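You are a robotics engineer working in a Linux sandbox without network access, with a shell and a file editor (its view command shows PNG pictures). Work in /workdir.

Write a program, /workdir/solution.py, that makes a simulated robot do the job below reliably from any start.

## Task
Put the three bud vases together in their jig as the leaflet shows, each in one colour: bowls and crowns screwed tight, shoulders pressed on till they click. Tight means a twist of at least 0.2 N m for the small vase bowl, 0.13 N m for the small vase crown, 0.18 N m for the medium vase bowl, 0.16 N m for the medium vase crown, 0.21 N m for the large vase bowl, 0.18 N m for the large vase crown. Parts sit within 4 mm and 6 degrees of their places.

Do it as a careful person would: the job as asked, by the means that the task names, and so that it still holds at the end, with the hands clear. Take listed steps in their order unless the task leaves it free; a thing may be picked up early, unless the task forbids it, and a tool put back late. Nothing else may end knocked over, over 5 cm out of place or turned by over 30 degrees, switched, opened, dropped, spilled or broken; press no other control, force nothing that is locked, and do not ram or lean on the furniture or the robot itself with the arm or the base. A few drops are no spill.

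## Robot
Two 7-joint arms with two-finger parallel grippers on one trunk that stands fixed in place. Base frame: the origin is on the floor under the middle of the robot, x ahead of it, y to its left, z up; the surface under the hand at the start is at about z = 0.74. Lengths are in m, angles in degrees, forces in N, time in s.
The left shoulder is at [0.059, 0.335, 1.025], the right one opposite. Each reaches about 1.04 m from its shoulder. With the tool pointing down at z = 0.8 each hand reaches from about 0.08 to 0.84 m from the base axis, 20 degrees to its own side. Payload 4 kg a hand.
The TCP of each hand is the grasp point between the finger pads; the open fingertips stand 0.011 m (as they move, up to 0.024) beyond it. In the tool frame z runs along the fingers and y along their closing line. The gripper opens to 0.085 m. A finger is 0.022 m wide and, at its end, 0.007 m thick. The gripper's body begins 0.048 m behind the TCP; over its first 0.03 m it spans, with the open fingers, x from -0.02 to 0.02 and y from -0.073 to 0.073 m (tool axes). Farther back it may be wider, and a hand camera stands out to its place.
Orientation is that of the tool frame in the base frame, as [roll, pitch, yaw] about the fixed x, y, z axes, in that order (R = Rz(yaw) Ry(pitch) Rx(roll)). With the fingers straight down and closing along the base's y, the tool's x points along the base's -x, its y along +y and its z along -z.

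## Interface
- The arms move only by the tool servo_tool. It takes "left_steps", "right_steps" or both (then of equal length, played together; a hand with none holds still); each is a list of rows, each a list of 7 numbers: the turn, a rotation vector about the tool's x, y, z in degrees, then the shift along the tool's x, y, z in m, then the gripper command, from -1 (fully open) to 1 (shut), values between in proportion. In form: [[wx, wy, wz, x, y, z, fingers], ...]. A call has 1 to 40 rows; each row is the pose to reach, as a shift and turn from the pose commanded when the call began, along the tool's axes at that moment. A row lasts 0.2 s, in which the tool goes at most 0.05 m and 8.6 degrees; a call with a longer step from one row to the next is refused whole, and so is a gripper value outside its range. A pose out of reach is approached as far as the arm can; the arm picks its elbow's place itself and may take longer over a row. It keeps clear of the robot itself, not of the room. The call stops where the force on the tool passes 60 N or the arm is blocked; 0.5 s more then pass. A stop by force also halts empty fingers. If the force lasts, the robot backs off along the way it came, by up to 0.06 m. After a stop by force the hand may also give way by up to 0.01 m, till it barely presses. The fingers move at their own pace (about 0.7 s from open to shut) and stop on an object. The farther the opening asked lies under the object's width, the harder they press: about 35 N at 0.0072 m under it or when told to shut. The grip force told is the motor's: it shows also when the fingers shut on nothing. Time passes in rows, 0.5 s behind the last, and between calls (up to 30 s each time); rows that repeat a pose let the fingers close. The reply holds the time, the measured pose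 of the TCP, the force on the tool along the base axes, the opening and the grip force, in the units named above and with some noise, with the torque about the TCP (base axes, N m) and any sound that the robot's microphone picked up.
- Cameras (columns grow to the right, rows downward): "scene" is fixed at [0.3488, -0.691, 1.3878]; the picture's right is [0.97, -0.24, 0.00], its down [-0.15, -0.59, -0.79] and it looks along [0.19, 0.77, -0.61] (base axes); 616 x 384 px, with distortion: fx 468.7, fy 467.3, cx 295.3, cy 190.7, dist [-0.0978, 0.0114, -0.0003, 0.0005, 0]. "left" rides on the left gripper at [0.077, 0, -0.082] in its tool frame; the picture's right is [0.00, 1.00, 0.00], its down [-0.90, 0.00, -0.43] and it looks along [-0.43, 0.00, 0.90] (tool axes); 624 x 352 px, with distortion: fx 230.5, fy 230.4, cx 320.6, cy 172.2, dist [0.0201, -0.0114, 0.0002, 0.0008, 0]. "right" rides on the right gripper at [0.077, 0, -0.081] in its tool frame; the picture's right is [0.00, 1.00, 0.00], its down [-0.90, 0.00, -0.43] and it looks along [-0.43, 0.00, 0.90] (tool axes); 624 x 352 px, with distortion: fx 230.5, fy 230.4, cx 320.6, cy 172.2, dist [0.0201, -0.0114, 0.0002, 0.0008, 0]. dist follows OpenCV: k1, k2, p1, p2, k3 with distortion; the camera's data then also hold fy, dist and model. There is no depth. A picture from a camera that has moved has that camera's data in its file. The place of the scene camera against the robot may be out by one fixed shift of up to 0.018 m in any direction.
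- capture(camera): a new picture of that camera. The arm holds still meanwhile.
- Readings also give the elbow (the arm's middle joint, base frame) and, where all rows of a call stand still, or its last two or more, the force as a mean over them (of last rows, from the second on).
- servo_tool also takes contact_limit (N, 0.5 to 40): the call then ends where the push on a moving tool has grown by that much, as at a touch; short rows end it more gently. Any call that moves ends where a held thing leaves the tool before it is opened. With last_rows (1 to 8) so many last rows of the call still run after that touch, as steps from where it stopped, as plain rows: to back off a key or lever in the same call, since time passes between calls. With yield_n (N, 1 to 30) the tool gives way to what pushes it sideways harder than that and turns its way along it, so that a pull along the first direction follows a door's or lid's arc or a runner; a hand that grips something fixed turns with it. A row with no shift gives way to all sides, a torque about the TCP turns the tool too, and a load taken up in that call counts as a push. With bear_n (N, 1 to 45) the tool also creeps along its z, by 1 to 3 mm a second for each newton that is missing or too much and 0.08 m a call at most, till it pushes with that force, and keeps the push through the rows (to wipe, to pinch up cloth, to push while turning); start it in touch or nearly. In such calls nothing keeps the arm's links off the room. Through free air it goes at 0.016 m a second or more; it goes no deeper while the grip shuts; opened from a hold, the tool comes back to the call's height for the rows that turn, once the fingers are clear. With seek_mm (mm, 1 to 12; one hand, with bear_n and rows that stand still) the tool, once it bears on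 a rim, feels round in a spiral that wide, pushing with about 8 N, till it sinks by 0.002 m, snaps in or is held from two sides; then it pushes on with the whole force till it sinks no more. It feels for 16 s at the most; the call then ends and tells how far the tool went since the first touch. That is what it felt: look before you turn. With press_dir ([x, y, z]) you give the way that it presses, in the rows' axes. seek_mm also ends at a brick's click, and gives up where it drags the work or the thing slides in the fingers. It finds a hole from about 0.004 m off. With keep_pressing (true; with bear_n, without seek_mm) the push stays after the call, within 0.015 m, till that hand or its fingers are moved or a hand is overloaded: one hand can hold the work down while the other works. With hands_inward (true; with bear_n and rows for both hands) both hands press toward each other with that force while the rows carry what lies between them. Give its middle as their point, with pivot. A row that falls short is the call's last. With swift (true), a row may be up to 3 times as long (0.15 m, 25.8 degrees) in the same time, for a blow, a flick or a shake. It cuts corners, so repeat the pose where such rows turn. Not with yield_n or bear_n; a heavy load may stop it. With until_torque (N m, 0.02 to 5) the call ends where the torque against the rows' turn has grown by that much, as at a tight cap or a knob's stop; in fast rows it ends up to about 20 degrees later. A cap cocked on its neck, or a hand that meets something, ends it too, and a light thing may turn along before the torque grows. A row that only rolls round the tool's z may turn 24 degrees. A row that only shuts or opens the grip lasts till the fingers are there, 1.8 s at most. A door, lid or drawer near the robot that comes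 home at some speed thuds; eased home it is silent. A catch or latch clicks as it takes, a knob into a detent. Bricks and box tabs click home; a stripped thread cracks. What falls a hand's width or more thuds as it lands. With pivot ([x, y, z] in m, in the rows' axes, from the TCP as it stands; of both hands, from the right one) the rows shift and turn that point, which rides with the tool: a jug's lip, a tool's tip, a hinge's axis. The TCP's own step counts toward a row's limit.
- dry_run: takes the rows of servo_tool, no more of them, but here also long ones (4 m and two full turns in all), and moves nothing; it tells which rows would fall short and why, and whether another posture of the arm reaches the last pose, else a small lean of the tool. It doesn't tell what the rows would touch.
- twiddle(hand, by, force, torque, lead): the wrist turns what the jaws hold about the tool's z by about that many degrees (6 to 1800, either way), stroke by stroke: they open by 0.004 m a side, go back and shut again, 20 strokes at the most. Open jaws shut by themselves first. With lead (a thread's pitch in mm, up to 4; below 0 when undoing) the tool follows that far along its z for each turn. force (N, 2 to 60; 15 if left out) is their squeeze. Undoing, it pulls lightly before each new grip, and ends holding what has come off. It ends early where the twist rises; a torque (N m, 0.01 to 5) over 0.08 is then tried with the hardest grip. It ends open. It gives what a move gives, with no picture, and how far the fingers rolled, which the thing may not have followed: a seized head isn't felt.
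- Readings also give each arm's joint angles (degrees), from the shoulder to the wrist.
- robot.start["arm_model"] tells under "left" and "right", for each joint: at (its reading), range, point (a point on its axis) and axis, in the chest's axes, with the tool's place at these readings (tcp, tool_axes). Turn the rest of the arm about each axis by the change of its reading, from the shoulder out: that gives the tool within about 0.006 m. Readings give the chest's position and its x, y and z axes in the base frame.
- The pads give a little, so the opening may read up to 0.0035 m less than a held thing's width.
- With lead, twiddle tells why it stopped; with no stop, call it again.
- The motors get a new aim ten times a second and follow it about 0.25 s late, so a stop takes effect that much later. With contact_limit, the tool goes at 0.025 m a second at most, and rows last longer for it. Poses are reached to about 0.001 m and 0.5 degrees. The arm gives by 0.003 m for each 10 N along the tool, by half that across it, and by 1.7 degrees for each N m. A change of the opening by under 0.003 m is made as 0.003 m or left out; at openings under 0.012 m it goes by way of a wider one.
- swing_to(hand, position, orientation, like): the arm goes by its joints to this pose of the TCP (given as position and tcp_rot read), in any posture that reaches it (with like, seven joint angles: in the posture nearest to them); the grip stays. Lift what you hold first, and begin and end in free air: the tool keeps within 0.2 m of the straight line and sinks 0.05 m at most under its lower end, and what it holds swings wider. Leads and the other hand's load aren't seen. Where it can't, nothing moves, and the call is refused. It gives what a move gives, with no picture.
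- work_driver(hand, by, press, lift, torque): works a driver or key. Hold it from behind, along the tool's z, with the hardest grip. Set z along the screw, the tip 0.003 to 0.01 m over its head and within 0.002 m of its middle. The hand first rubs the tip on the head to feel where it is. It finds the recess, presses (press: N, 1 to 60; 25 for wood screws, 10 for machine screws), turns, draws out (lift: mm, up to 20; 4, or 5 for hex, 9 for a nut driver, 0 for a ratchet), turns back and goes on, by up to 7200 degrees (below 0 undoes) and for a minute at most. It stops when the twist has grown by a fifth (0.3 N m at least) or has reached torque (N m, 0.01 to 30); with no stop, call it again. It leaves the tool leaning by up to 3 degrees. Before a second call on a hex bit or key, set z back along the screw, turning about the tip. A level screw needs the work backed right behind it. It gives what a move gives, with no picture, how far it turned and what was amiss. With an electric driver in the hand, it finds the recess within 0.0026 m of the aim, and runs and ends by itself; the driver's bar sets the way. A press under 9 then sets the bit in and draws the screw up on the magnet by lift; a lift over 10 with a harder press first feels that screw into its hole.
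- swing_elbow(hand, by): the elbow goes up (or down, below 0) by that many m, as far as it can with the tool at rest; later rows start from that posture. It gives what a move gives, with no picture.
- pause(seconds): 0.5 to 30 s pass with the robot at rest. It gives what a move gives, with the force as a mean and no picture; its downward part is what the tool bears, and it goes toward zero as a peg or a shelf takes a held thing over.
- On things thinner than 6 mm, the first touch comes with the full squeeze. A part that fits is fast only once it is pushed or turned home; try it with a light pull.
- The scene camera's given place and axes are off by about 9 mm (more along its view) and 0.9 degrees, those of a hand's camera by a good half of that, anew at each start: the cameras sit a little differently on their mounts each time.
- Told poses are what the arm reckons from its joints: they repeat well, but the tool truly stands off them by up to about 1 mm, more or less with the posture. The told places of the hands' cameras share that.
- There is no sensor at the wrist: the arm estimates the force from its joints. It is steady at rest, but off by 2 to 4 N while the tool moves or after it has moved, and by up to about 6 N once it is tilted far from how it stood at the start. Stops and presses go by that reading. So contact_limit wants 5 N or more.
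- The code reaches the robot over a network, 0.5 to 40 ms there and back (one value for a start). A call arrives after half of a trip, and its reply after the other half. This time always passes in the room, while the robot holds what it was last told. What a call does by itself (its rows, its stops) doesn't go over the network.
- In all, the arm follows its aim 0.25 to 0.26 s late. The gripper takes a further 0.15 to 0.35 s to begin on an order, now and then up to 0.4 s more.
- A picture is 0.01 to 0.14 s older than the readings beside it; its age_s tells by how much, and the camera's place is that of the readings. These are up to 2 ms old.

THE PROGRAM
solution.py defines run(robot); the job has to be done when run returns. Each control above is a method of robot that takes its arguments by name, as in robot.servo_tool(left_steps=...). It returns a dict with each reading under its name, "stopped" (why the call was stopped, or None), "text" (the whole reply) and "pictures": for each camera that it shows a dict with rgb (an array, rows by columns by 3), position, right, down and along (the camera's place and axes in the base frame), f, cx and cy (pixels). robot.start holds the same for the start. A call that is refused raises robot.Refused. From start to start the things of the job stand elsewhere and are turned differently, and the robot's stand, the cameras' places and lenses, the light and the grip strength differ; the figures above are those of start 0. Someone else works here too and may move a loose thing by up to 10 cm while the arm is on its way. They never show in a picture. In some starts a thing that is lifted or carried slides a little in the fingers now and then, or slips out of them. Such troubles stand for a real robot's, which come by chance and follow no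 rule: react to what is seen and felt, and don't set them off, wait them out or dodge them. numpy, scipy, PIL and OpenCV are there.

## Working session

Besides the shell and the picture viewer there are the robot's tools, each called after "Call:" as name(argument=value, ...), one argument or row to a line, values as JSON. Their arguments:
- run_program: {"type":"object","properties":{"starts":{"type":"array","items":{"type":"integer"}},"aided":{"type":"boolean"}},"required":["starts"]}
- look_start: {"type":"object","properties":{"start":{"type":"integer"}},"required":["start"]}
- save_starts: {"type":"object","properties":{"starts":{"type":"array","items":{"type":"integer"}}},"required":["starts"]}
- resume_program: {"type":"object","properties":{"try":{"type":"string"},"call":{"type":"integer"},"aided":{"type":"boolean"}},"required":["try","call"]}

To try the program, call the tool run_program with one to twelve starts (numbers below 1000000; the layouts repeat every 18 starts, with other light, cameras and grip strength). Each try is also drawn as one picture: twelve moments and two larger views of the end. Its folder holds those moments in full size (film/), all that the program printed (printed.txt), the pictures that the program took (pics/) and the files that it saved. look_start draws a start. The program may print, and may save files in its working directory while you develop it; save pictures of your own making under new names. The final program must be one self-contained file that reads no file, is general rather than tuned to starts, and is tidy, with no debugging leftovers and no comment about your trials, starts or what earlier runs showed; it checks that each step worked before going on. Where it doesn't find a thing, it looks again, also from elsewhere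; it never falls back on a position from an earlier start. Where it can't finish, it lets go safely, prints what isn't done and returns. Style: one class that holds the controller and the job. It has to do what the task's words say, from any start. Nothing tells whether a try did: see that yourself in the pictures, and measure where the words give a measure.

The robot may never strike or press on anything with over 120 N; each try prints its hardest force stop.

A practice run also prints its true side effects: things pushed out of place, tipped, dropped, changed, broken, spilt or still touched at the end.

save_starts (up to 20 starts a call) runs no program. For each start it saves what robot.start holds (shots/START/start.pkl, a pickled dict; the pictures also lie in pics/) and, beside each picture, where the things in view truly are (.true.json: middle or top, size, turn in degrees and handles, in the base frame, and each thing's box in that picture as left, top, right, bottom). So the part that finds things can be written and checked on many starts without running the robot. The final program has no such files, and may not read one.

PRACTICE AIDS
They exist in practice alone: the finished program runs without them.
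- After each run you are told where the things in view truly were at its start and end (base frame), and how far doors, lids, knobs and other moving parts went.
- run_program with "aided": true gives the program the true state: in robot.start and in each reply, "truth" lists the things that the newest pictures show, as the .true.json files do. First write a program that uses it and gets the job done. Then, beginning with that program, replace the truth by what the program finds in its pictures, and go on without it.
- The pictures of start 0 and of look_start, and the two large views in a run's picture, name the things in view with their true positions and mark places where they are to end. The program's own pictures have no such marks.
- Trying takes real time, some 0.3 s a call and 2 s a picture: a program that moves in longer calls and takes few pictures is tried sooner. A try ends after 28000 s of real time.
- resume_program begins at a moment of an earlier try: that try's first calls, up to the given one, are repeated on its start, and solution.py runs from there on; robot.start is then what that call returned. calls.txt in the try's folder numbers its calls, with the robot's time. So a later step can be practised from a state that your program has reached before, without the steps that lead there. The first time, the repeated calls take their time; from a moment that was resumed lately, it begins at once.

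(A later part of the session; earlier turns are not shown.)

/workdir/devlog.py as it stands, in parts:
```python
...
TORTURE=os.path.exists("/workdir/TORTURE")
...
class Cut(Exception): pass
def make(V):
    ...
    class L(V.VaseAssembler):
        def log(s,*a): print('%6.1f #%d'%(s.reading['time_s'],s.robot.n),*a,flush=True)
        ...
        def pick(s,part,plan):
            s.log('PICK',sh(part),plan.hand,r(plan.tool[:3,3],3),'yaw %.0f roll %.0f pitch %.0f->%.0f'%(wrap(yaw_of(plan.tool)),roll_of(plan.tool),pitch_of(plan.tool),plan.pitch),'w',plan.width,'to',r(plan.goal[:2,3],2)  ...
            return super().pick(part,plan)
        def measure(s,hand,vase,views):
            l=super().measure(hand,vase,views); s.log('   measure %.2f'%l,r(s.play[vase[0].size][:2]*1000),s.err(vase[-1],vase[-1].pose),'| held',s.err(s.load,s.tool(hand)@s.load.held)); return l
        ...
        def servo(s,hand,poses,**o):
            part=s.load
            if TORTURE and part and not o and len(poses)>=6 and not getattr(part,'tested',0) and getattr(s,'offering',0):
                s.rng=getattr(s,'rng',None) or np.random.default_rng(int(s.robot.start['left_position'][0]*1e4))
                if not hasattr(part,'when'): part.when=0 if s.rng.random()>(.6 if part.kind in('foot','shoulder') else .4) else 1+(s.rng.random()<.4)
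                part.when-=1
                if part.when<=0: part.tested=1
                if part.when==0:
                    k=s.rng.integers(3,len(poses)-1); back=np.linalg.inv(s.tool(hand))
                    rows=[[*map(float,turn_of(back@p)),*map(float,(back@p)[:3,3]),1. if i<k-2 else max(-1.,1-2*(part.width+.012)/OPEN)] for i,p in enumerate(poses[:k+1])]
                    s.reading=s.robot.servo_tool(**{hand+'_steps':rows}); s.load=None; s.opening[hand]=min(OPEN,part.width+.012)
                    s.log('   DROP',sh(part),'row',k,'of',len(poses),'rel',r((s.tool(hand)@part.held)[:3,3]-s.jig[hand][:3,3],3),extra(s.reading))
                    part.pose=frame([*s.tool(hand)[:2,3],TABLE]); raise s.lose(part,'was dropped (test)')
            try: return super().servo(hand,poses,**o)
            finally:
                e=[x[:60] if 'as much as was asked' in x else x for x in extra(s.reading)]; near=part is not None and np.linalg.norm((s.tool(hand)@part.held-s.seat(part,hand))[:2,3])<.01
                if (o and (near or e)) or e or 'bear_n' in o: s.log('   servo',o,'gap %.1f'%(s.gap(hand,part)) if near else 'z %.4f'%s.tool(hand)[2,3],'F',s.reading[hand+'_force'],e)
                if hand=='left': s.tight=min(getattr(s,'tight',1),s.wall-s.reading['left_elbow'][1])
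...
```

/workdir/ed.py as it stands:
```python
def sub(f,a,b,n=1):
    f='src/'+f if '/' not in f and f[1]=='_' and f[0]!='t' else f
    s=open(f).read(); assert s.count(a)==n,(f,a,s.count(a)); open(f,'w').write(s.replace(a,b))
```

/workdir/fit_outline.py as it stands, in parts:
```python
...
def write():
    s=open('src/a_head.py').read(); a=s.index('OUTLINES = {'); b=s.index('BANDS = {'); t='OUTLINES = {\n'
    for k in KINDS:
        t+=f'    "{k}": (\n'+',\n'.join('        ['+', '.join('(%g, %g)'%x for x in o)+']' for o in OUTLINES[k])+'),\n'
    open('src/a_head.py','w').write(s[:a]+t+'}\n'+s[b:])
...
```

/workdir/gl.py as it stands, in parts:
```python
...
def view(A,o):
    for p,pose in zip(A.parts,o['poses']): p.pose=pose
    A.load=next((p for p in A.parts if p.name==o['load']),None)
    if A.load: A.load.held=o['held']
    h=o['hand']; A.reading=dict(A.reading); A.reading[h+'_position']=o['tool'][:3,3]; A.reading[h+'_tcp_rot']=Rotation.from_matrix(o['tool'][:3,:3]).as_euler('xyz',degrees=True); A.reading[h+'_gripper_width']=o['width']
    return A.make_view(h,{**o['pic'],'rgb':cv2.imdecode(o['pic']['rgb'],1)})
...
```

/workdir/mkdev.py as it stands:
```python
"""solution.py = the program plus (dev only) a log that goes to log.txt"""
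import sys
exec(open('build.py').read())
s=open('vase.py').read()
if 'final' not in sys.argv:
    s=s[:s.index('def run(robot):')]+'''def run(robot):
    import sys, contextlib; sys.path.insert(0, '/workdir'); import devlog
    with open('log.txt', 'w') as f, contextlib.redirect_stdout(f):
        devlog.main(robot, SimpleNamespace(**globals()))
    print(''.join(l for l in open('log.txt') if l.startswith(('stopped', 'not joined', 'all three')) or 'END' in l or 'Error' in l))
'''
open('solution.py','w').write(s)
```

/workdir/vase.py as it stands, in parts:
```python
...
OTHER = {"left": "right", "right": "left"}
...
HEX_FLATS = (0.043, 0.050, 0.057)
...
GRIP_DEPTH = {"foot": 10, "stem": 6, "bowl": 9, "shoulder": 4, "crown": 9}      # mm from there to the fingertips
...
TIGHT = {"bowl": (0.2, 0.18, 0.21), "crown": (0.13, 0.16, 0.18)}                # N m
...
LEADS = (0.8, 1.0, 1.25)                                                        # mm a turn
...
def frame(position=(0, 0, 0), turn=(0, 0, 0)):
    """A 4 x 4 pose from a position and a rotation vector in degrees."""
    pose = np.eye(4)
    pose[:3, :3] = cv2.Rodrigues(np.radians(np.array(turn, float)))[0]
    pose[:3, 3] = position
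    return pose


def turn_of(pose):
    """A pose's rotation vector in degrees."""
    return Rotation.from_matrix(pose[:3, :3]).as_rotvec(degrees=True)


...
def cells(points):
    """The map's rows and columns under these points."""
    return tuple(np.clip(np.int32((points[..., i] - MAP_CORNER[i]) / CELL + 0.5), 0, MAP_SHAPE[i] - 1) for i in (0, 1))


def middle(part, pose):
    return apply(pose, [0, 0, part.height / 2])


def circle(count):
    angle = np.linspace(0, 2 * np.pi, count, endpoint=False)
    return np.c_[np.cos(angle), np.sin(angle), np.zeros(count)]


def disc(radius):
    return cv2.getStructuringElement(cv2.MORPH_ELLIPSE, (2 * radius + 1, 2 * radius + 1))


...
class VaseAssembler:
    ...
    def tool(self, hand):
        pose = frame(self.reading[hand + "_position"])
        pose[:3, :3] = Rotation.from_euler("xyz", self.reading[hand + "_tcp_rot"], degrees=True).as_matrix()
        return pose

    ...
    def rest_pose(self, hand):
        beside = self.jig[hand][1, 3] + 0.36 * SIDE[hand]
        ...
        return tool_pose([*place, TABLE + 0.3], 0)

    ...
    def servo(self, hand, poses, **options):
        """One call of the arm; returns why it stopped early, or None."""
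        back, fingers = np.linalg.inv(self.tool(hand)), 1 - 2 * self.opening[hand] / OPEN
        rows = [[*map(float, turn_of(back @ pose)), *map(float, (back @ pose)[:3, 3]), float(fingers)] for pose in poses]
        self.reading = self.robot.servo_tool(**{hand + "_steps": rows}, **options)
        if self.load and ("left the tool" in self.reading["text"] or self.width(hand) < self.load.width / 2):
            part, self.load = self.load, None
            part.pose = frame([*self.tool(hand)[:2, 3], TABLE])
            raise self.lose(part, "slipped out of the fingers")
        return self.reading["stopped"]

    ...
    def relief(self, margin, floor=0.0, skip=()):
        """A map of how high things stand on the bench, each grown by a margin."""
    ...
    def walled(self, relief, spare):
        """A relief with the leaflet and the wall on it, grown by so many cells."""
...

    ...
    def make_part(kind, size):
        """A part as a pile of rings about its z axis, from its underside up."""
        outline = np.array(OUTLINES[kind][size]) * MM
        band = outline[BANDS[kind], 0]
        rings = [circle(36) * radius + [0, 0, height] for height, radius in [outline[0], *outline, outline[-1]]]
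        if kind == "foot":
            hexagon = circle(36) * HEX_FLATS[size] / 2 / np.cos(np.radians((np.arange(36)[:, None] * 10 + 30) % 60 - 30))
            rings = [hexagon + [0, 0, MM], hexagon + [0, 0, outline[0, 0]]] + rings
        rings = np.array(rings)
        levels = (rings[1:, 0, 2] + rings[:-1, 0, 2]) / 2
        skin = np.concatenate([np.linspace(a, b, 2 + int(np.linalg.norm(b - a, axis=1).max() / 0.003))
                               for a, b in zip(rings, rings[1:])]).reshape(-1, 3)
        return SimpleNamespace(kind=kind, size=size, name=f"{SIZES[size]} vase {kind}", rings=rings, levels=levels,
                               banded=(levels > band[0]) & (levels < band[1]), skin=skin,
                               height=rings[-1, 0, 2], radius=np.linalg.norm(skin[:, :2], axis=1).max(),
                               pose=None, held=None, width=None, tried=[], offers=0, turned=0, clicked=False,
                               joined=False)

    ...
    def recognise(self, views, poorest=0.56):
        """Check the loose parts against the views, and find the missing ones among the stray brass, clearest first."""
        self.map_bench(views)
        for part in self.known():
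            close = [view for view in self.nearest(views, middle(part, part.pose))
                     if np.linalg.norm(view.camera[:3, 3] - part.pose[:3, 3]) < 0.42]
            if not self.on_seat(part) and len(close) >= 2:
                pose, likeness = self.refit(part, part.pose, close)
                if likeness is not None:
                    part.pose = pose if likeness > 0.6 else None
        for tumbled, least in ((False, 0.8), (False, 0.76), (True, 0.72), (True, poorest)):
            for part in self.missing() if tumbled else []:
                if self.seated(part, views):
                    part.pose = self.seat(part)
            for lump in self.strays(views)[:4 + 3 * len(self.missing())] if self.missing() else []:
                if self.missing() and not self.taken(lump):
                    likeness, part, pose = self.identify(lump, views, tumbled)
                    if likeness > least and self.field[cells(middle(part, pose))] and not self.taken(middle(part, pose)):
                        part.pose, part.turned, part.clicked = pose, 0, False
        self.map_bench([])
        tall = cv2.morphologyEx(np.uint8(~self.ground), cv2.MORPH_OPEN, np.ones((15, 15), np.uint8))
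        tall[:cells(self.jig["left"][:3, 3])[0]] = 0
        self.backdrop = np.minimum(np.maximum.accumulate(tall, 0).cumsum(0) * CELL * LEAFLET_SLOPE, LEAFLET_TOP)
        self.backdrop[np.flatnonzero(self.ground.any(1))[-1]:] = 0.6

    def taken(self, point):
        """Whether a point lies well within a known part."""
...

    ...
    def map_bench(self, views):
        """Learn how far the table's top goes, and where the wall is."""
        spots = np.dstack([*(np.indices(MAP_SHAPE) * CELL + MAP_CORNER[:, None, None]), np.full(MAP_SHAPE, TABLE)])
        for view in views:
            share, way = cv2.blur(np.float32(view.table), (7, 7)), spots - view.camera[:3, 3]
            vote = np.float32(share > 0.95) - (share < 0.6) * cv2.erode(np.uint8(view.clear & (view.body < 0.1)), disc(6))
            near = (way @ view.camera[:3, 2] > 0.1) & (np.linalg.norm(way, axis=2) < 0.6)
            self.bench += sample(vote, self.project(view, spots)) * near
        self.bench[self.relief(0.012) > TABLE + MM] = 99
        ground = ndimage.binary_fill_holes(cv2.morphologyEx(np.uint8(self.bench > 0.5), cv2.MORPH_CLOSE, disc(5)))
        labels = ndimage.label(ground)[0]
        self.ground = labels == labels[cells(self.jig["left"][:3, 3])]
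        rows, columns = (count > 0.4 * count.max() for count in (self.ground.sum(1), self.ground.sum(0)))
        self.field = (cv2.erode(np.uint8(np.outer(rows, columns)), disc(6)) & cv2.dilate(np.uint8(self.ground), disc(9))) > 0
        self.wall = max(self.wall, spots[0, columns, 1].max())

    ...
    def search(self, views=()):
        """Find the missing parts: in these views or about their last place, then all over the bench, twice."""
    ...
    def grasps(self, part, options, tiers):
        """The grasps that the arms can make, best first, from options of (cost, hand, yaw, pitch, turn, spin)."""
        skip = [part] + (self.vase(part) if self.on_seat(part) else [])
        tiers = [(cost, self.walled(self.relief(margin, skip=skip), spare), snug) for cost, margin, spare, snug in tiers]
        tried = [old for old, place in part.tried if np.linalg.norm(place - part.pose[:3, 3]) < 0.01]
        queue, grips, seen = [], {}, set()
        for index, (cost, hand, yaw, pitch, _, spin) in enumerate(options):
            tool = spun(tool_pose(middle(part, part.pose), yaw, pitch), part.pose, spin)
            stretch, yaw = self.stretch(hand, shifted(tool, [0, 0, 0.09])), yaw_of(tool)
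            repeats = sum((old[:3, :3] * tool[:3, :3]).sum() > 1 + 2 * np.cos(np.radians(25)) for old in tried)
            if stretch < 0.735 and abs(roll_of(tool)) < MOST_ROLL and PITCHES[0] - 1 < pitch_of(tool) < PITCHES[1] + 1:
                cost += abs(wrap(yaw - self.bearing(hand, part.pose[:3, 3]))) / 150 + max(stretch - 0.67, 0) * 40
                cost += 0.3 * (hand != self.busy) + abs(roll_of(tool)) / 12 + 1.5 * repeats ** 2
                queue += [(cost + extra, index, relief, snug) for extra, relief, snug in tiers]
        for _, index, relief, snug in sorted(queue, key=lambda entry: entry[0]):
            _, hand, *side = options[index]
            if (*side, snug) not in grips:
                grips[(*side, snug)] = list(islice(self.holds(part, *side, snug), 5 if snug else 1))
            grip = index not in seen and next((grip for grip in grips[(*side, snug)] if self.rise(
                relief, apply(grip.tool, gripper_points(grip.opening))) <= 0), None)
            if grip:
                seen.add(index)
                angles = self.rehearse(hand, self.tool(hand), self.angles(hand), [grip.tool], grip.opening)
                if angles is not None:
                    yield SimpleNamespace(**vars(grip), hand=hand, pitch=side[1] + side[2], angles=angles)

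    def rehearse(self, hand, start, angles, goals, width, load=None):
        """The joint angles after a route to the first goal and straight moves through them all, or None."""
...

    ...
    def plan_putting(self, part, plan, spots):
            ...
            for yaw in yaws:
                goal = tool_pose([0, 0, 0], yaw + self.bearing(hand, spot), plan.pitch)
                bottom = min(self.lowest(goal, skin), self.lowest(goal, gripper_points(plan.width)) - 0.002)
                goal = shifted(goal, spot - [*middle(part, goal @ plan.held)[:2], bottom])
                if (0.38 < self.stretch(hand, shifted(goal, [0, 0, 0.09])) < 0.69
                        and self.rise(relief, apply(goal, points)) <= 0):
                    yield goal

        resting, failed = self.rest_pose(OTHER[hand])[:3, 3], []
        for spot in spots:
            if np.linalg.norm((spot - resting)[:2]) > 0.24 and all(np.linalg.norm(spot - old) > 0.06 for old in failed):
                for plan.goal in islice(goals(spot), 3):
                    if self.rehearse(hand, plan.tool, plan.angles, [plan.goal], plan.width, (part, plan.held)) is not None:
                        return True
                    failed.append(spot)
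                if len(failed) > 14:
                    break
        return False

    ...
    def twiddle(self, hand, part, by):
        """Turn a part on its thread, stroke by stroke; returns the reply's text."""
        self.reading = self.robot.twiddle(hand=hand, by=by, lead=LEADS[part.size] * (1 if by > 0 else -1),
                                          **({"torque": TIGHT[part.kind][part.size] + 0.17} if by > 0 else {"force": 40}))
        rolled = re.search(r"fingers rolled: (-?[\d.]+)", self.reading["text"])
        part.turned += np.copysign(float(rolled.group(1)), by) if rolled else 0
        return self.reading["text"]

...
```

```bash
cd /workdir && python3 - <<'E'
from ed import sub
sub('b_move.py','''        rows = [[*map(float, turn_of(back @ pose)), *map(float, (back @ pose)[:3, 3]), float(fingers)] for pose in poses]
''','''        rows = [np.r_[turn_of(back @ pose), (back @ pose)[:3, 3], fingers].tolist() for pose in poses]
''')
sub('d_see.py','''            hexagon = circle(36) * HEX_FLATS[size] / 2 / np.cos(np.radians((np.arange(36)[:, None] * 10 + 30) % 60 - 30))
''','''            off_flat = np.radians((np.arange(36)[:, None] * 10 + 30) % 60 - 30)
            hexagon = circle(36) * HEX_FLATS[size] / 2 / np.cos(off_flat)
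''')
sub('e_find.py','''                    if likeness > least and self.field[cells(middle(part, pose))] and not self.taken(middle(part, pose)):
''','''                    place = middle(part, pose)
                    if likeness > least and self.field[cells(place)] and not self.taken(place):
''')
sub('e_find.py','''            vote = np.float32(share > 0.95) - (share < 0.6) * cv2.erode(np.uint8(view.clear & (view.body < 0.1)), disc(6))
''','''            telling = cv2.erode(np.uint8(view.clear & (view.body < 0.1)), disc(6))
            vote = np.float32(share > 0.95) - (share < 0.6) * telling
''')
sub('e_find.py','''        self.field = (cv2.erode(np.uint8(np.outer(rows, columns)), disc(6)) & cv2.dilate(np.uint8(self.ground), disc(9))) > 0
''','''        inner = cv2.erode(np.uint8(np.outer(rows, columns)), disc(6))
        self.field = inner * cv2.dilate(np.uint8(self.ground), disc(9)) > 0
''')
sub('f_plan.py','''        tiers = [(cost, self.walled(self.relief(margin, skip=skip), spare), snug) for cost, margin, spare, snug in tiers]
''','''        tiers = [(cost, self.walled(self.relief(margin, skip=skip), spare), snug)
                 for cost, margin, spare, snug in tiers]
''')
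sub('f_plan.py','''                    if self.rehearse(hand, plan.tool, plan.angles, [plan.goal], plan.width, (part, plan.held)) is not None:
''','''                    if self.rehearse(hand, plan.tool, plan.angles, [plan.goal], plan.width, load) is not None:
''')
sub('f_plan.py','''        resting, failed = self.rest_pose(OTHER[hand])[:3, 3], []
''','''        resting, load, failed = self.rest_pose(OTHER[hand])[:3, 3], (part, plan.held), []
''')
sub('h_join.py','''        self.reading = self.robot.twiddle(hand=hand, by=by, lead=LEADS[part.size] * (1 if by > 0 else -1),
                                          **({"torque": TIGHT[part.kind][part.size] + 0.17} if by > 0 else {"force": 40}))
''','''        effort = {"torque": TIGHT[part.kind][part.size] + 0.17} if by > 0 else {"force": 40}
        self.reading = self.robot.twiddle(hand=hand, by=by, lead=LEADS[part.size] * (1 if by > 0 else -1), **effort)
''')
E
python3 build.py; python3 lint.py; cat build.py lint.py; grep -n "^$" -A3 vase.py | sed -n 1,0p; sed -n 196,204p vase.py; time python3 t26.py 024_start107 024_start110 022_start9 022_start10 018_start11 018_start12 018_start14 018_start16
```

```text
long lines: []
import glob
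open('vase.py','w').write(''.join(open(f).read() for f in sorted(glob.glob('src/*.py'))))
"""undefined names, unknown self attributes, unused names, long lines"""
import symtable,builtins,ast,re,sys
f=sys.argv[1] if len(sys.argv)>1 else 'vase.py'; s=open(f).read(); top=symtable.symtable(s,f,'exec')
G={x.get_name() for x in top.get_symbols() if x.is_assigned() or x.is_imported() or x.is_namespace()}|set(dir(builtins))
def walk(t):
    for x in t.get_symbols():
        if x.is_global() and x.is_referenced() and x.get_name() not in G: print('UNDEFINED',x.get_name(),'in',t.get_name(),t.get_lineno())
    for c in t.get_children(): walk(c)
walk(top)
tree=ast.parse(s); defs={n.name:n for n in ast.walk(tree) if isinstance(n,ast.FunctionDef)}
attrs=[n for n in ast.walk(tree) if isinstance(n,ast.Attribute) and isinstance(n.value,ast.Name) and n.value.id=='self']
own={n.attr for n in attrs if isinstance(n.ctx,ast.Store)}|set(defs)
for n in attrs:
    if n.attr not in own: print('NO ATTR',n.attr,n.lineno)
for n in (G-set(dir(builtins)))|own:
    if len(re.findall(r'\b'+n+r'\b',s))<2 and n!='__init__': print('UNUSED',n)
for c in ast.walk(tree):
    if isinstance(c,ast.Call) and isinstance(c.func,ast.Attribute) and isinstance(c.func.value,ast.Name) and c.func.value.id=='self' and c.func.attr in defs and not any(isinstance(a,ast.Starred) for a in c.args):
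        d=defs[c.func.attr]; n=len(d.args.args)-(not d.decorator_list); k=len(c.args)+len([x for x in c.keywords if x.arg in [a.arg for a in d.args.args]])
        if k<n-len(d.args.defaults) or (k>n and not d.args.vararg): print('ARGS',c.func.attr,c.lineno)
print('long lines:',[i+1 for i,l in enumerate(s.split('\n')) if len(l)>120])
2:
def sample(image, pixels):
    pixels = np.asarray(pixels, np.float32)
    return cv2.remap(image, pixels[..., 0], pixels[..., 1], cv2.INTER_LINEAR, borderMode=cv2.BORDER_CONSTANT)




class VaseAssembler:
    """The robot's controller and the job.  A step that does not work raises RuntimeError."""
024_start107 missing [] lumps 20 err max 2.2 9s
024_start110 missing [] lumps 23 err max 1.4 7s
022_start9 missing [] lumps 20 err max 1.2 8s
022_start10 missing [] lumps 25 err max 1.2 8s
018_start11 missing [] lumps 25 err max 2.1 10s
018_start12 missing [] lumps 21 err max 2.2 8s
018_start14 missing [] lumps 23 err max 2.3 9s
018_start16 missing [] lumps 22 err max 1.7 7s
real	1m49.963s
user	1m51.463s
sys	0m0.884s
```

```bash
cd /workdir && python3 - <<'E'
import re
s=open('src/a_head.py').read().rstrip('\n')+'\n'; open('src/a_head.py','w').write(s)
s=open('src/b_move.py').read().lstrip('\n'); open('src/b_move.py','w').write('\n\n'+s)
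import glob,dev,numpy as np
for f in sorted(glob.glob('runs/*/log.txt')):
    for l in open(f):
        m=re.search(r'held err\[(.*?)\] tilt (\d+)',l)
        if m:
            e=eval(m.group(1)); 
            if abs(e[2])>1.8 or int(m.group(2))>2 or max(abs(e[0]),abs(e[1]))>2.6: print(f,l.strip()[:150])
        if 'does not go' in l or 'slipped' in l or 'does not run' in l or 'does not click' in l or 'look as' in l: print('   ',f,l.strip())
E
python3 build.py
```

```text
    runs/014_start0/log.txt setback: the small vase foot slipped out of the fingers
    runs/014_start0/log.txt setback: the small vase foot slipped out of the fingers
    runs/015_start3/log.txt setback: the small vase foot slipped out of the fingers
    runs/015_start3/log.txt setback: the small vase stem slipped out of the fingers
    runs/016_start0/log.txt setback: the large vase foot does not go into its place
    runs/016_start1/log.txt setback: the medium vase foot slipped out of the fingers
    runs/016_start1/log.txt setback: the large vase stem slipped out of the fingers
    runs/016_start1/log.txt setback: the large vase bowl does not go into its place
    runs/016_start3/log.txt setback: the large vase crown slipped out of the fingers
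runs/017_start1/log.txt 284.6 #167    measure 0.78 [-0.2, -0.6] err[-0.5, 0.1, -0.2] tilt 0 dyaw 0.0 | held err[-1.4, -0.3, -0.6] tilt 4
runs/017_start1/log.txt 453.4 #215    measure 0.85 [-0.1, 0.4] err[-0.5, -0.9, -0.0] tilt 0 | held err[-0.8, -2.4, 1.0] tilt 6
    runs/017_start1/log.txt setback: the medium vase bowl slipped out of the fingers
runs/022_start10/log.txt 537.5 #257    measure 0.80 [0.0, -0.5] err[0.2, -0.6, -0.6] tilt 0 dyaw 0.0 | held err[0.7, 1.6, 3.8] tilt 0
    runs/022_start8/log.txt setback: the large vase foot does not go into its place
    runs/022_start8/log.txt setback: the medium vase bowl slipped out of the fingers
    runs/022_start8/log.txt setback: the small vase shoulder slipped out of the fingers
    runs/022_start8/log.txt setback: the small vase shoulder slipped out of the fingers
    runs/022_start8/log.txt setback: the large vase crown slipped out of the fingers
    runs/024_start110/log.txt setback: the small vase foot does not go into its place
    runs/024_start110/log.txt setback: the small vase foot slipped out of the fingers
runs/024_start112/log.txt 607.9 #325    measure 0.75 [-0.1, 0.1] err[-1.0, 0.1, -0.2] tilt 0 dyaw 1.1 | held err[-0.6, 0.7, 0.0] tilt 180
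```

```bash
cd /workdir && python3 - <<'E'
s=open('devlog.py').read()
s=s.replace('''            return super().pick(part,plan)
''','''            s.rng=getattr(s,'rng',None) or np.random.default_rng(int(s.robot.start['left_position'][0]*1e4))
            bend=None
            if TORTURE and plan.yaw is not None and not hasattr(part,'slid'):
                part.slid=1
                if s.rng.random()<.55:
                    d=s.rng.choice([0,0,1,2])*GRIP_DEPTH[part.kind]/3500; th=s.rng.choice([-7,-4,4,7]) if d==0 else s.rng.choice([0,0,-4,4])
                    bend=frame([0,0,-d],[0,th,0]); plan.tool=plan.tool@bend; s.log('   SLIDE %.1f mm %d deg'%(d*1000,th))
            ok=super().pick(part,plan)
            if ok and bend is not None: part.held=bend@part.held; part.tested=1
            return ok
''')
s=s.replace("s.rng.random()>(.6 if part.kind in('foot','shoulder') else .4)","s.rng.random()>.5")
open('devlog.py','w').write(s)
E
python3 mkdev.py; python3 lint.py; mkdir -p v/src_025 && cp src/* v/src_025/
```

```text
long lines: []
```

Call:
run_program(
  starts=[108,109,111,113],
  aided=true,
)

```text
start 108: the program ran to its end; ended at 963 s after 466 calls; force stops 0; side effects: none; picture: runs/025_start108/film.png
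truly, at the start (base frame, m): small vase foot middle [0.601, 0.28, 0.768], turned -175.0 degrees; small vase stem middle [0.731, 0.115, 0.75], turned -30.0 degrees; medium vase foot middle [0.451, 0.523, 0.771], turned 143.0 degrees; medium vase stem middle [0.401, 0.209, 0.751], turned -35.0 degrees; large vase foot middle [0.605, 0.516, 0.774], turned 167.0 degrees; large vase stem middle [0.699, 0.313, 0.753], turned -122.0 degrees; small vase bowl middle [0.584, -0.222, 0.757], turned -63.0 degrees; small vase shoulder middle [0.328, -0.147, 0.759], turned 110.0 degrees; small vase crown middle [0.424, 0.275, 0.754], turned -124.0 degrees; medium vase bowl middle [0.736, -0.286, 0.759], turned -36.0 degrees; medium vase shoulder middle [0.644, 0.111, 0.762], turned -32.0 degrees; medium vase crown middle [0.47, -0.263, 0.755], turned 97.0 degrees; large vase bowl middle [0.394, 0.105, 0.761], turned -100.0 degrees; large vase shoulder middle [0.714, -0.013, 0.764], turned 160.0 degrees; large vase crown middle [0.85, 0.382, 0.757], turned -146.0 degrees; leaflet middle [0.876, 0.08, 0.873], turned -90.0 degrees
truly, at the end (base frame, m): small vase foot middle [0.605, 0.193, 0.762], turned -51.0 degrees; small vase stem middle [0.614, 0.201, 0.761], turned 130.0 degrees; medium vase foot middle [0.512, 0.079, 0.781], turned 90.0 degrees; medium vase stem middle [0.513, 0.079, 0.794], turned -75.0 degrees; large vase foot middle [0.512, -0.02, 0.784], turned 90.0 degrees; large vase stem middle [0.512, -0.02, 0.799], turned -119.0 degrees; small vase bowl middle [0.636, 0.219, 0.762], turned 129.0 degrees; small vase shoulder middle [0.328, -0.147, 0.759], turned 110.0 degrees; small vase crown middle [0.424, 0.275, 0.754], turned -124.0 degrees; medium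 vase bowl middle [0.736, -0.286, 0.759], turned -36.0 degrees; medium vase shoulder middle [0.644, 0.111, 0.762], turned -32.0 degrees; medium vase crown middle [0.47, -0.263, 0.755], turned 97.0 degrees; large vase bowl middle [0.394, 0.105, 0.761], turned -100.0 degrees; large vase shoulder middle [0.714, -0.013, 0.764], turned 160.0 degrees; large vase crown middle [0.85, 0.382, 0.757], turned -146.0 degrees
stopped: DEV too many sweeps
 963.1 #466 END real 1597s cpu 145s elbow-wall 0.087 {'servo_tool': (307, 1226), 'swing_to': (8, 23), 'capture': (151, 184)}

start 109: the program ran to its end; ended at 2105 s after 903 calls; force stops 0; side effects: none; picture: runs/025_start109/film.png
truly, at the start (base frame, m): small vase foot middle [0.678, 0.082, 0.768], turned 66.0 degrees; small vase stem middle [0.633, -0.06, 0.75], turned -123.0 degrees; medium vase foot middle [0.722, 0.247, 0.771], turned 58.0 degrees; medium vase stem middle [0.592, 0.271, 0.751], turned 28.0 degrees; large vase foot middle [0.4, 0.187, 0.774], turned 73.0 degrees; large vase stem middle [0.54, -0.255, 0.753], turned 66.0 degrees; small vase bowl middle [0.454, -0.296, 0.757], turned -58.0 degrees; small vase shoulder middle [0.623, -0.316, 0.759], turned -24.0 degrees; small vase crown middle [0.694, -0.054, 0.754], turned 88.0 degrees; medium vase bowl middle [0.671, -0.411, 0.759], turned -122.0 degrees; medium vase shoulder middle [0.769, 0.011, 0.762], turned -59.0 degrees; medium vase crown middle [0.7, -0.124, 0.755], turned 3.0 degrees; large vase bowl middle [0.813, -0.347, 0.761], turned 85.0 degrees; large vase shoulder middle [0.622, -0.226, 0.764], turned -56.0 degrees; large vase crown middle [0.927, 0.252, 0.757], turned -100.0 degrees
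truly, at the end (base frame, m): small vase foot middle [0.562, 0.081, 0.778], turned 90.0 degrees; medium vase foot middle [0.562, -0.02, 0.781], turned 89.0 degrees; large vase foot middle [0.562, -0.121, 0.784], turned 90.0 degrees; large vase stem middle [0.633, -0.135, 0.751], turned -70.0 degrees; small vase bowl middle [0.562, 0.081, 0.816], turned -104.0 degrees; small vase shoulder middle [0.562, 0.081, 0.848], turned -51.0 degrees; small vase crown middle [0.562, 0.081, 0.875], turned -25.0 degrees; medium vase bowl middle [0.562, -0.02, 0.825], turned -85.0 degrees; medium vase shoulder middle [0.562, -0.02, 0.861], turned -54.0 degrees; medium vase crown middle [0.562, -0.02, 0.893], turned -15.0 degrees; large vase bowl middle [0.562, -0.121, 0.833], turned 86.0 degrees; large vase shoulder middle [0.562, -0.121, 0.875], turned -144.0 degrees; large vase crown middle [0.562, -0.121, 0.91], turned -109.0 degrees; leaflet middle [0.926, -0.02, 0.873], turned -90.0 degrees
all three vases are put together
2105.4 #903 END real 3840s cpu 82s elbow-wall 0.143 {'servo_tool': (644, 2366), 'swing_to': (12, 45), 'capture': (238, 307), 'twiddle': (9, 1021)}

start 111: the program ran to its end; ended at 2427 s after 849 calls; force stops 2, the hardest at 80 N; side effects: none; picture: runs/025_start111/film.png
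truly, at the start (base frame, m): small vase foot middle [0.533, 0.241, 0.768], turned 79.0 degrees; small vase stem middle [0.732, 0.117, 0.75], turned -147.0 degrees; medium vase foot middle [0.513, 0.436, 0.771], turned -102.0 degrees; medium vase stem middle [0.619, 0.479, 0.751], turned -95.0 degrees; large vase foot middle [0.389, 0.063, 0.774], turned 174.0 degrees; large vase stem middle [0.728, -0.074, 0.753], turned -44.0 degrees; small vase bowl middle [0.398, -0.251, 0.757], turned -163.0 degrees; small vase shoulder middle [0.641, -0.306, 0.759], turned 144.0 degrees; small vase crown middle [0.649, 0.15, 0.754], turned -83.0 degrees; medium vase bowl middle [0.556, -0.231, 0.759], turned 168.0 degrees; medium vase shoulder middle [0.665, 0.021, 0.762], turned 97.0 degrees; medium vase crown middle [0.838, -0.277, 0.755], turned -45.0 degrees; large vase bowl middle [0.722, -0.182, 0.761], turned -70.0 degrees; large vase shoulder middle [0.402, -0.153, 0.764], turned -128.0 degrees; large vase crown middle [0.695, 0.286, 0.757], turned -126.0 degrees
truly, at the end (base frame, m): small vase foot middle [0.406, 0.133, 0.762], turned 81.0 degrees; small vase stem middle [0.395, 0.135, 0.762], turned -98.0 degrees; medium vase foot middle [0.513, 0.03, 0.781], turned -91.0 degrees; medium vase stem middle [0.513, 0.03, 0.794], turned -110.0 degrees; large vase foot middle [0.512, -0.07, 0.784], turned -151.0 degrees; small vase bowl middle [0.369, 0.139, 0.762], turned 81.0 degrees; small vase shoulder middle [0.337, 0.144, 0.763], turned 84.0 degrees; small vase crown middle [0.388, 0.09, 0.754], turned -110.0 degrees; medium vase bowl middle [0.513, 0.03, 0.825], turned 35.0 degrees; medium vase shoulder middle [0.513, 0.03, 0.861], turned 134.0 degrees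; medium vase crown middle [0.838, -0.277, 0.755], turned -45.0 degrees; large vase bowl middle [0.512, -0.07, 0.833], turned -63.0 degrees; large vase shoulder middle [0.512, -0.07, 0.875], turned -160.0 degrees; large vase crown middle [0.695, 0.286, 0.757], turned -126.0 degrees
stopped: DEV too many sweeps
2426.6 #849 END real 4305s cpu 678s elbow-wall 0.173 {'servo_tool': (570, 2724), 'swing_to': (14, 47), 'capture': (259, 323), 'twiddle': (6, 500)}

start 113: the program ran to its end; ended at 2216 s after 954 calls; force stops 0; side effects: none; picture: runs/025_start113/film.png
truly, at the start (base frame, m): small vase foot middle [0.528, 0.133, 0.768], turned -122.0 degrees; small vase stem middle [0.643, -0.089, 0.75], turned 91.0 degrees; medium vase foot middle [0.769, 0.275, 0.771], turned 41.0 degrees; medium vase stem middle [0.505, 0.415, 0.751], turned -176.0 degrees; large vase foot middle [0.514, 0.269, 0.774], turned -97.0 degrees; large vase stem middle [0.491, 0.031, 0.753], turned 173.0 degrees; small vase bowl middle [0.41, -0.121, 0.757], turned -103.0 degrees; small vase shoulder middle [0.972, -0.166, 0.759], turned -92.0 degrees; small vase crown middle [0.759, 0.055, 0.754], turned -140.0 degrees; medium vase bowl middle [0.769, -0.271, 0.759], turned 103.0 degrees; medium vase shoulder middle [0.731, 0.145, 0.762], turned 74.0 degrees; medium vase crown middle [0.544, -0.193, 0.755], turned 65.0 degrees; large vase bowl middle [0.701, -0.169, 0.761], turned -58.0 degrees; large vase shoulder middle [0.744, -0.033, 0.764], turned 133.0 degrees; large vase crown middle [0.818, 0.483, 0.757], turned -20.0 degrees
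truly, at the end (base frame, m): medium vase foot middle [0.611, 0.08, 0.781], turned 30.0 degrees; small vase bowl middle [0.612, 0.181, 0.816], turned -146.0 degrees; small vase shoulder middle [0.612, 0.181, 0.848], turned -38.0 degrees; small vase crown middle [0.612, 0.181, 0.875], turned 55.0 degrees; medium vase bowl middle [0.611, 0.08, 0.825], turned 172.0 degrees; medium vase shoulder middle [0.611, 0.08, 0.861], turned 128.0 degrees; medium vase crown middle [0.611, 0.08, 0.893], turned 112.0 degrees; large vase bowl middle [0.612, -0.02, 0.833], turned -73.0 degrees; large vase shoulder middle [0.612, -0.02, 0.875], turned -149.0 degrees; large vase crown middle [0.612, -0.02, 0.91], turned -148.0 degrees; leaflet middle [0.982, 0.122, 0.873], turned -91.0 degrees
all three vases are put together
2216.0 #954 END real 3974s cpu 112s elbow-wall 0.143 {'servo_tool': (675, 2515), 'swing_to': (6, 19), 'capture': (263, 324), 'twiddle': (9, 984)}
```

```bash
cd /workdir; cat > lg.sh <<'E'
grep -v "confirm 0.[6-9]\|square_up" $1/log.txt | cut -c1-${2:-200} | sed "s/{'contact_limit': \([0-9]\)}/cl\1/; s/stopped in row//; s/the left tool went since the first touch//; s/the right tool went since the first touch//"
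E
chmod +x lg.sh; ./lg.sh runs/025_start108 | head -90
```

```text
  87.7 #51 recognise 22 views 16s missing [] moved []
  87.7 #51    jig [0.512, 0.0793] [0.5118, 0.0798] wall 0.672 tilted []
  87.7 #51 PICK small foot left [0.601, 0.28, 0.8] yaw -6 roll -0 pitch 0->0 w 0.005 to seat
  87.7 #51    SLIDE 5.7 mm -4 deg
 119.8 #67    servo cl6 gap 10.7 F [-0.4, 0.3, -1.2] [' 3  touch']
 125.9 #68    servo {'bear_n': 10, 'seek_mm': 3} gap 5.6 F [-0.5, 0.0, -0.4] [': [-0.0015, -0.0016, -0.0051]', ' 4 : it sank and bears again, or i
setback: the small vase foot does not go into its place
 133.2 #71    servo cl6 z 0.8051 F [0.2, 1.5, -0.1] [' 10  touch']
 134.9 #72 PICK small foot left [0.64, 0.219, 0.8] yaw -11 roll -0 pitch 0->0 w 0.005 to seat
 154.8 #87    servo cl6 gap -0.2 F [1.3, -0.1, 0.2] [' 9  touch']
joined the small vase foot
 157.7 #89 PICK medium foot left [0.451, 0.522, 0.805] yaw 25 roll -0 pitch 0->0 w 0.006 to seat
 157.7 #89    SLIDE 2.9 mm 0 deg
 180.9 #104    servo cl6 gap 6.5 F [0.4, 0.2, 0.1] [' 5  touch']
 198.4 #105    servo {'bear_n': 10, 'seek_mm': 3} gap 2.6 F [-3.7, 3.5, 6.2] [': [0.0012, -0.0005, -0.0001]']
setback: the medium vase foot does not go into its place
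 207.0 #109    servo cl6 z 0.8077 F [0.8, -0.3, 1.0] [' 10  touch']
 208.5 #110 PICK medium foot left [0.37, -0.021, 0.805] yaw -49 roll -0 pitch 0->0 w 0.006 to seat
 229.6 #127    servo cl6 gap -0.1 F [0.5, -1.8, -0.1] [' 9  touch']
joined the medium vase foot
 232.4 #129 PICK large foot left [0.605, 0.515, 0.81] yaw 18 roll -0 pitch 0->0 w 0.008 to seat
 249.3 #140    DROP large foot row 17 of 35 rel [0.003, 0.131, 0.08] []
setback: the large vase foot was dropped (test)
 263.3 #146    seated large foot False [-0.07, 1.0]
 263.3 #146 recognise 3 views 4s missing [] moved []
 263.3 #146    found large foot [0.519, 0.279, 0.773] tilt 116 err[0.4, -1.0, 1.1] tilt 114 dyaw 17.2
 284.0 #152    seated large foot False [-0.16, 1.0]
 284.0 #152 recognise 3 views 12s missing [] moved []
 284.0 #152    found large foot [0.519, 0.279, 0.772] tilt 115 err[0.2, -0.8, 0.8] tilt 114 dyaw 15.0
 284.0 #152 PICK large foot left [0.512, 0.334, 0.768] yaw 96 roll -0 pitch -35->60 w 0.008 to [0.52, 0.33]
 308.1 #161    confirm 0.00 [0.0, 0.0] err[0.3, 0.5, 0.8] tilt 114 dyaw 15.0 w 0.0076
 315.3 #163    servo cl6 z 0.8061 F [1.6, 1.5, -1.3] [' 12  touch']
 335.3 #171 recognise 3 views 0s missing [] moved []
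 335.3 #171    found large foot [0.522, 0.335, 0.74] tilt 0 err[-0.1, -0.1, -0.2] tilt 0 dyaw 0.7
 335.3 #171 PICK large foot left [0.522, 0.335, 0.81] yaw 0 roll -0 pitch 0->0 w 0.008 to seat
 361.4 #188    servo cl6 gap 0.1 F [0.7, 2.0, 0.1] [' 8  touch']
joined the large vase foot
 366.3 #191 PICK small stem left [0.732, 0.114, 0.767] yaw -138 roll -0 pitch 0->0 w 0.02 to seat
 388.8 #206    measure 0.81 [0.4, -0.3] err[-0.5, -1.0, -0.6] tilt 0 dyaw -0.0 | held err[0.6, -0.3, -0.3] tilt 0
 394.0 #208    servo cl6 gap -0.1 F [-0.1, 0.3, -1.0] [' 18  touch']
joined the small vase stem
 397.1 #210 PICK medium stem left [0.401, 0.209, 0.769] yaw 40 roll -0 pitch 0->0 w 0.02 to seat
 414.0 #224    measure 0.86 [0.0, -0.1] err[0.0, -0.9, -0.6] tilt 0 dyaw -0.0 | held err[-0.2, -0.1, 0.1] tilt 0
 422.4 #229    servo cl6 gap -0.0 F [-0.8, 0.1, -0.6] [' 20  touch']
joined the medium vase stem
 425.2 #231 PICK large stem left [0.699, 0.311, 0.771] yaw -2 roll -0 pitch 0->0 w 0.021 to seat
 425.2 #231    SLIDE 1.7 mm 0 deg
 443.9 #243    measure 0.86 [0.0, -0.5] err[-0.0, -0.2, -0.2] tilt 0 dyaw -0.0 | held err[-0.3, -0.9, 1.2] tilt 0
 452.5 #248    servo cl6 gap 1.6 F [0.4, 0.6, 0.8] [' 21  touch']
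joined the large vase stem
 455.6 #250 PICK small bowl right [0.584, -0.222, 0.78] yaw 12 roll -0 pitch 0->0 w 0.044 to [0.43, -0.16]
 483.5 #266    servo cl6 z 0.7800 F [1.0, -1.0, 0.4] [' 13  touch']
 485.0 #267 PICK small bowl left [0.428, -0.16, 0.78] yaw -53 roll -0 pitch 0->0 w 0.044 to seat
 485.0 #267    SLIDE 2.6 mm -4 deg
 512.5 #283    measure 0.76 [-0.1, -0.6] err[-0.1, -0.4, 0.3] tilt 0 | held err[-1.7, -0.8, 3.0] tilt 4
 517.0 #287    servo cl6 gap 2.7 F [2.1, 0.8, -0.3] [' 5  touch']
setback: the small vase bowl does not go into its place
 526.5 #291 PICK small bowl left [0.64, 0.22, 0.78] yaw -21 roll -0 pitch 0->0 w 0.044 to seat
 528.3 #293    confirm 0.57 [0.0, 0.0] err[7.3, 8.6, -5.0] tilt 90 w 0.0597
 532.8 #296 PICK small bowl left [0.639, 0.209, 0.78] yaw -42 roll -0 pitch 0->0 w 0.044 to seat
 534.9 #298    confirm 0.50 [0.0, 0.0] err[6.2, -2.1, -5.0] tilt 90 w 0.0597
 539.4 #301    confirm 0.54 [0.0, 0.0] err[6.2, -2.1, -5.0] tilt 90 w 0.0597
 550.5 #311    measure -0.04 [-0.1, -0.6] err[21.9, 23.6, -52.7] tilt 89 | held err[5.0, 1.9, -5.1] tilt 90
 556.9 #313    servo cl6 z 0.7802 F [0.5, 0.6, 0.8] [' 13  touch']
 577.0 #321    seated small stem False [0.0, 0.01]
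the small vase stem is not seen in its vase
 577.0 #321    seated small foot False [0.01, -1674.51]
the small vase foot is not seen in its vase
 577.0 #321    seated medium stem False [0.74, 0.75]
the medium vase stem is not seen in its vase
 577.0 #321    seated medium foot True [0.75, -3583.28]
 577.0 #321    seated large stem False [0.74, 0.76]
the large vase stem is not seen in its vase
 577.0 #321    seated large foot True [0.76, -4723.95]
setback: the small vase does not look as it should
 593.9 #327    seated small foot False [-0.07, 1.0]
 593.9 #327    seated medium stem True [0.8, 0.77]
 593.9 #327    seated large stem True [0.76, 0.73]
 593.9 #327    seated small foot False [-0.07, 1.0]
 593.9 #327 recognise 3 views 5s missing ['small foot', 'small stem'] moved []
 593.9 #327    found medium stem [0.512, 0.079, 0.783] tilt 0 err[-1.0, 0.1, -0.0] tilt 0
 593.9 #327    found large stem [0.512, -0.021, 0.786] tilt 0 err[-0.0, -1.2, -0.3] tilt 0
 614.0 #333    seated small foot False [-0.06, 1.0]
 614.0 #333    seated small foot False [-0.06, 1.0]
 614.0 #333 recognise 3 views 13s missing ['small foot', 'small stem'] moved ['small bowl']
 665.7 #360    seated small foot False [-0.07, 1.0]
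 665.7 #360    seated small foot False [-0.07, 1.0]
 665.7 #360 recognise 12 views 8s missing ['small foot', 'small stem'] moved []
 690.0 #367    seated small foot False [-0.06, 1.0]
 690.0 #367    seated small foot False [-0.06, 1.0]
```

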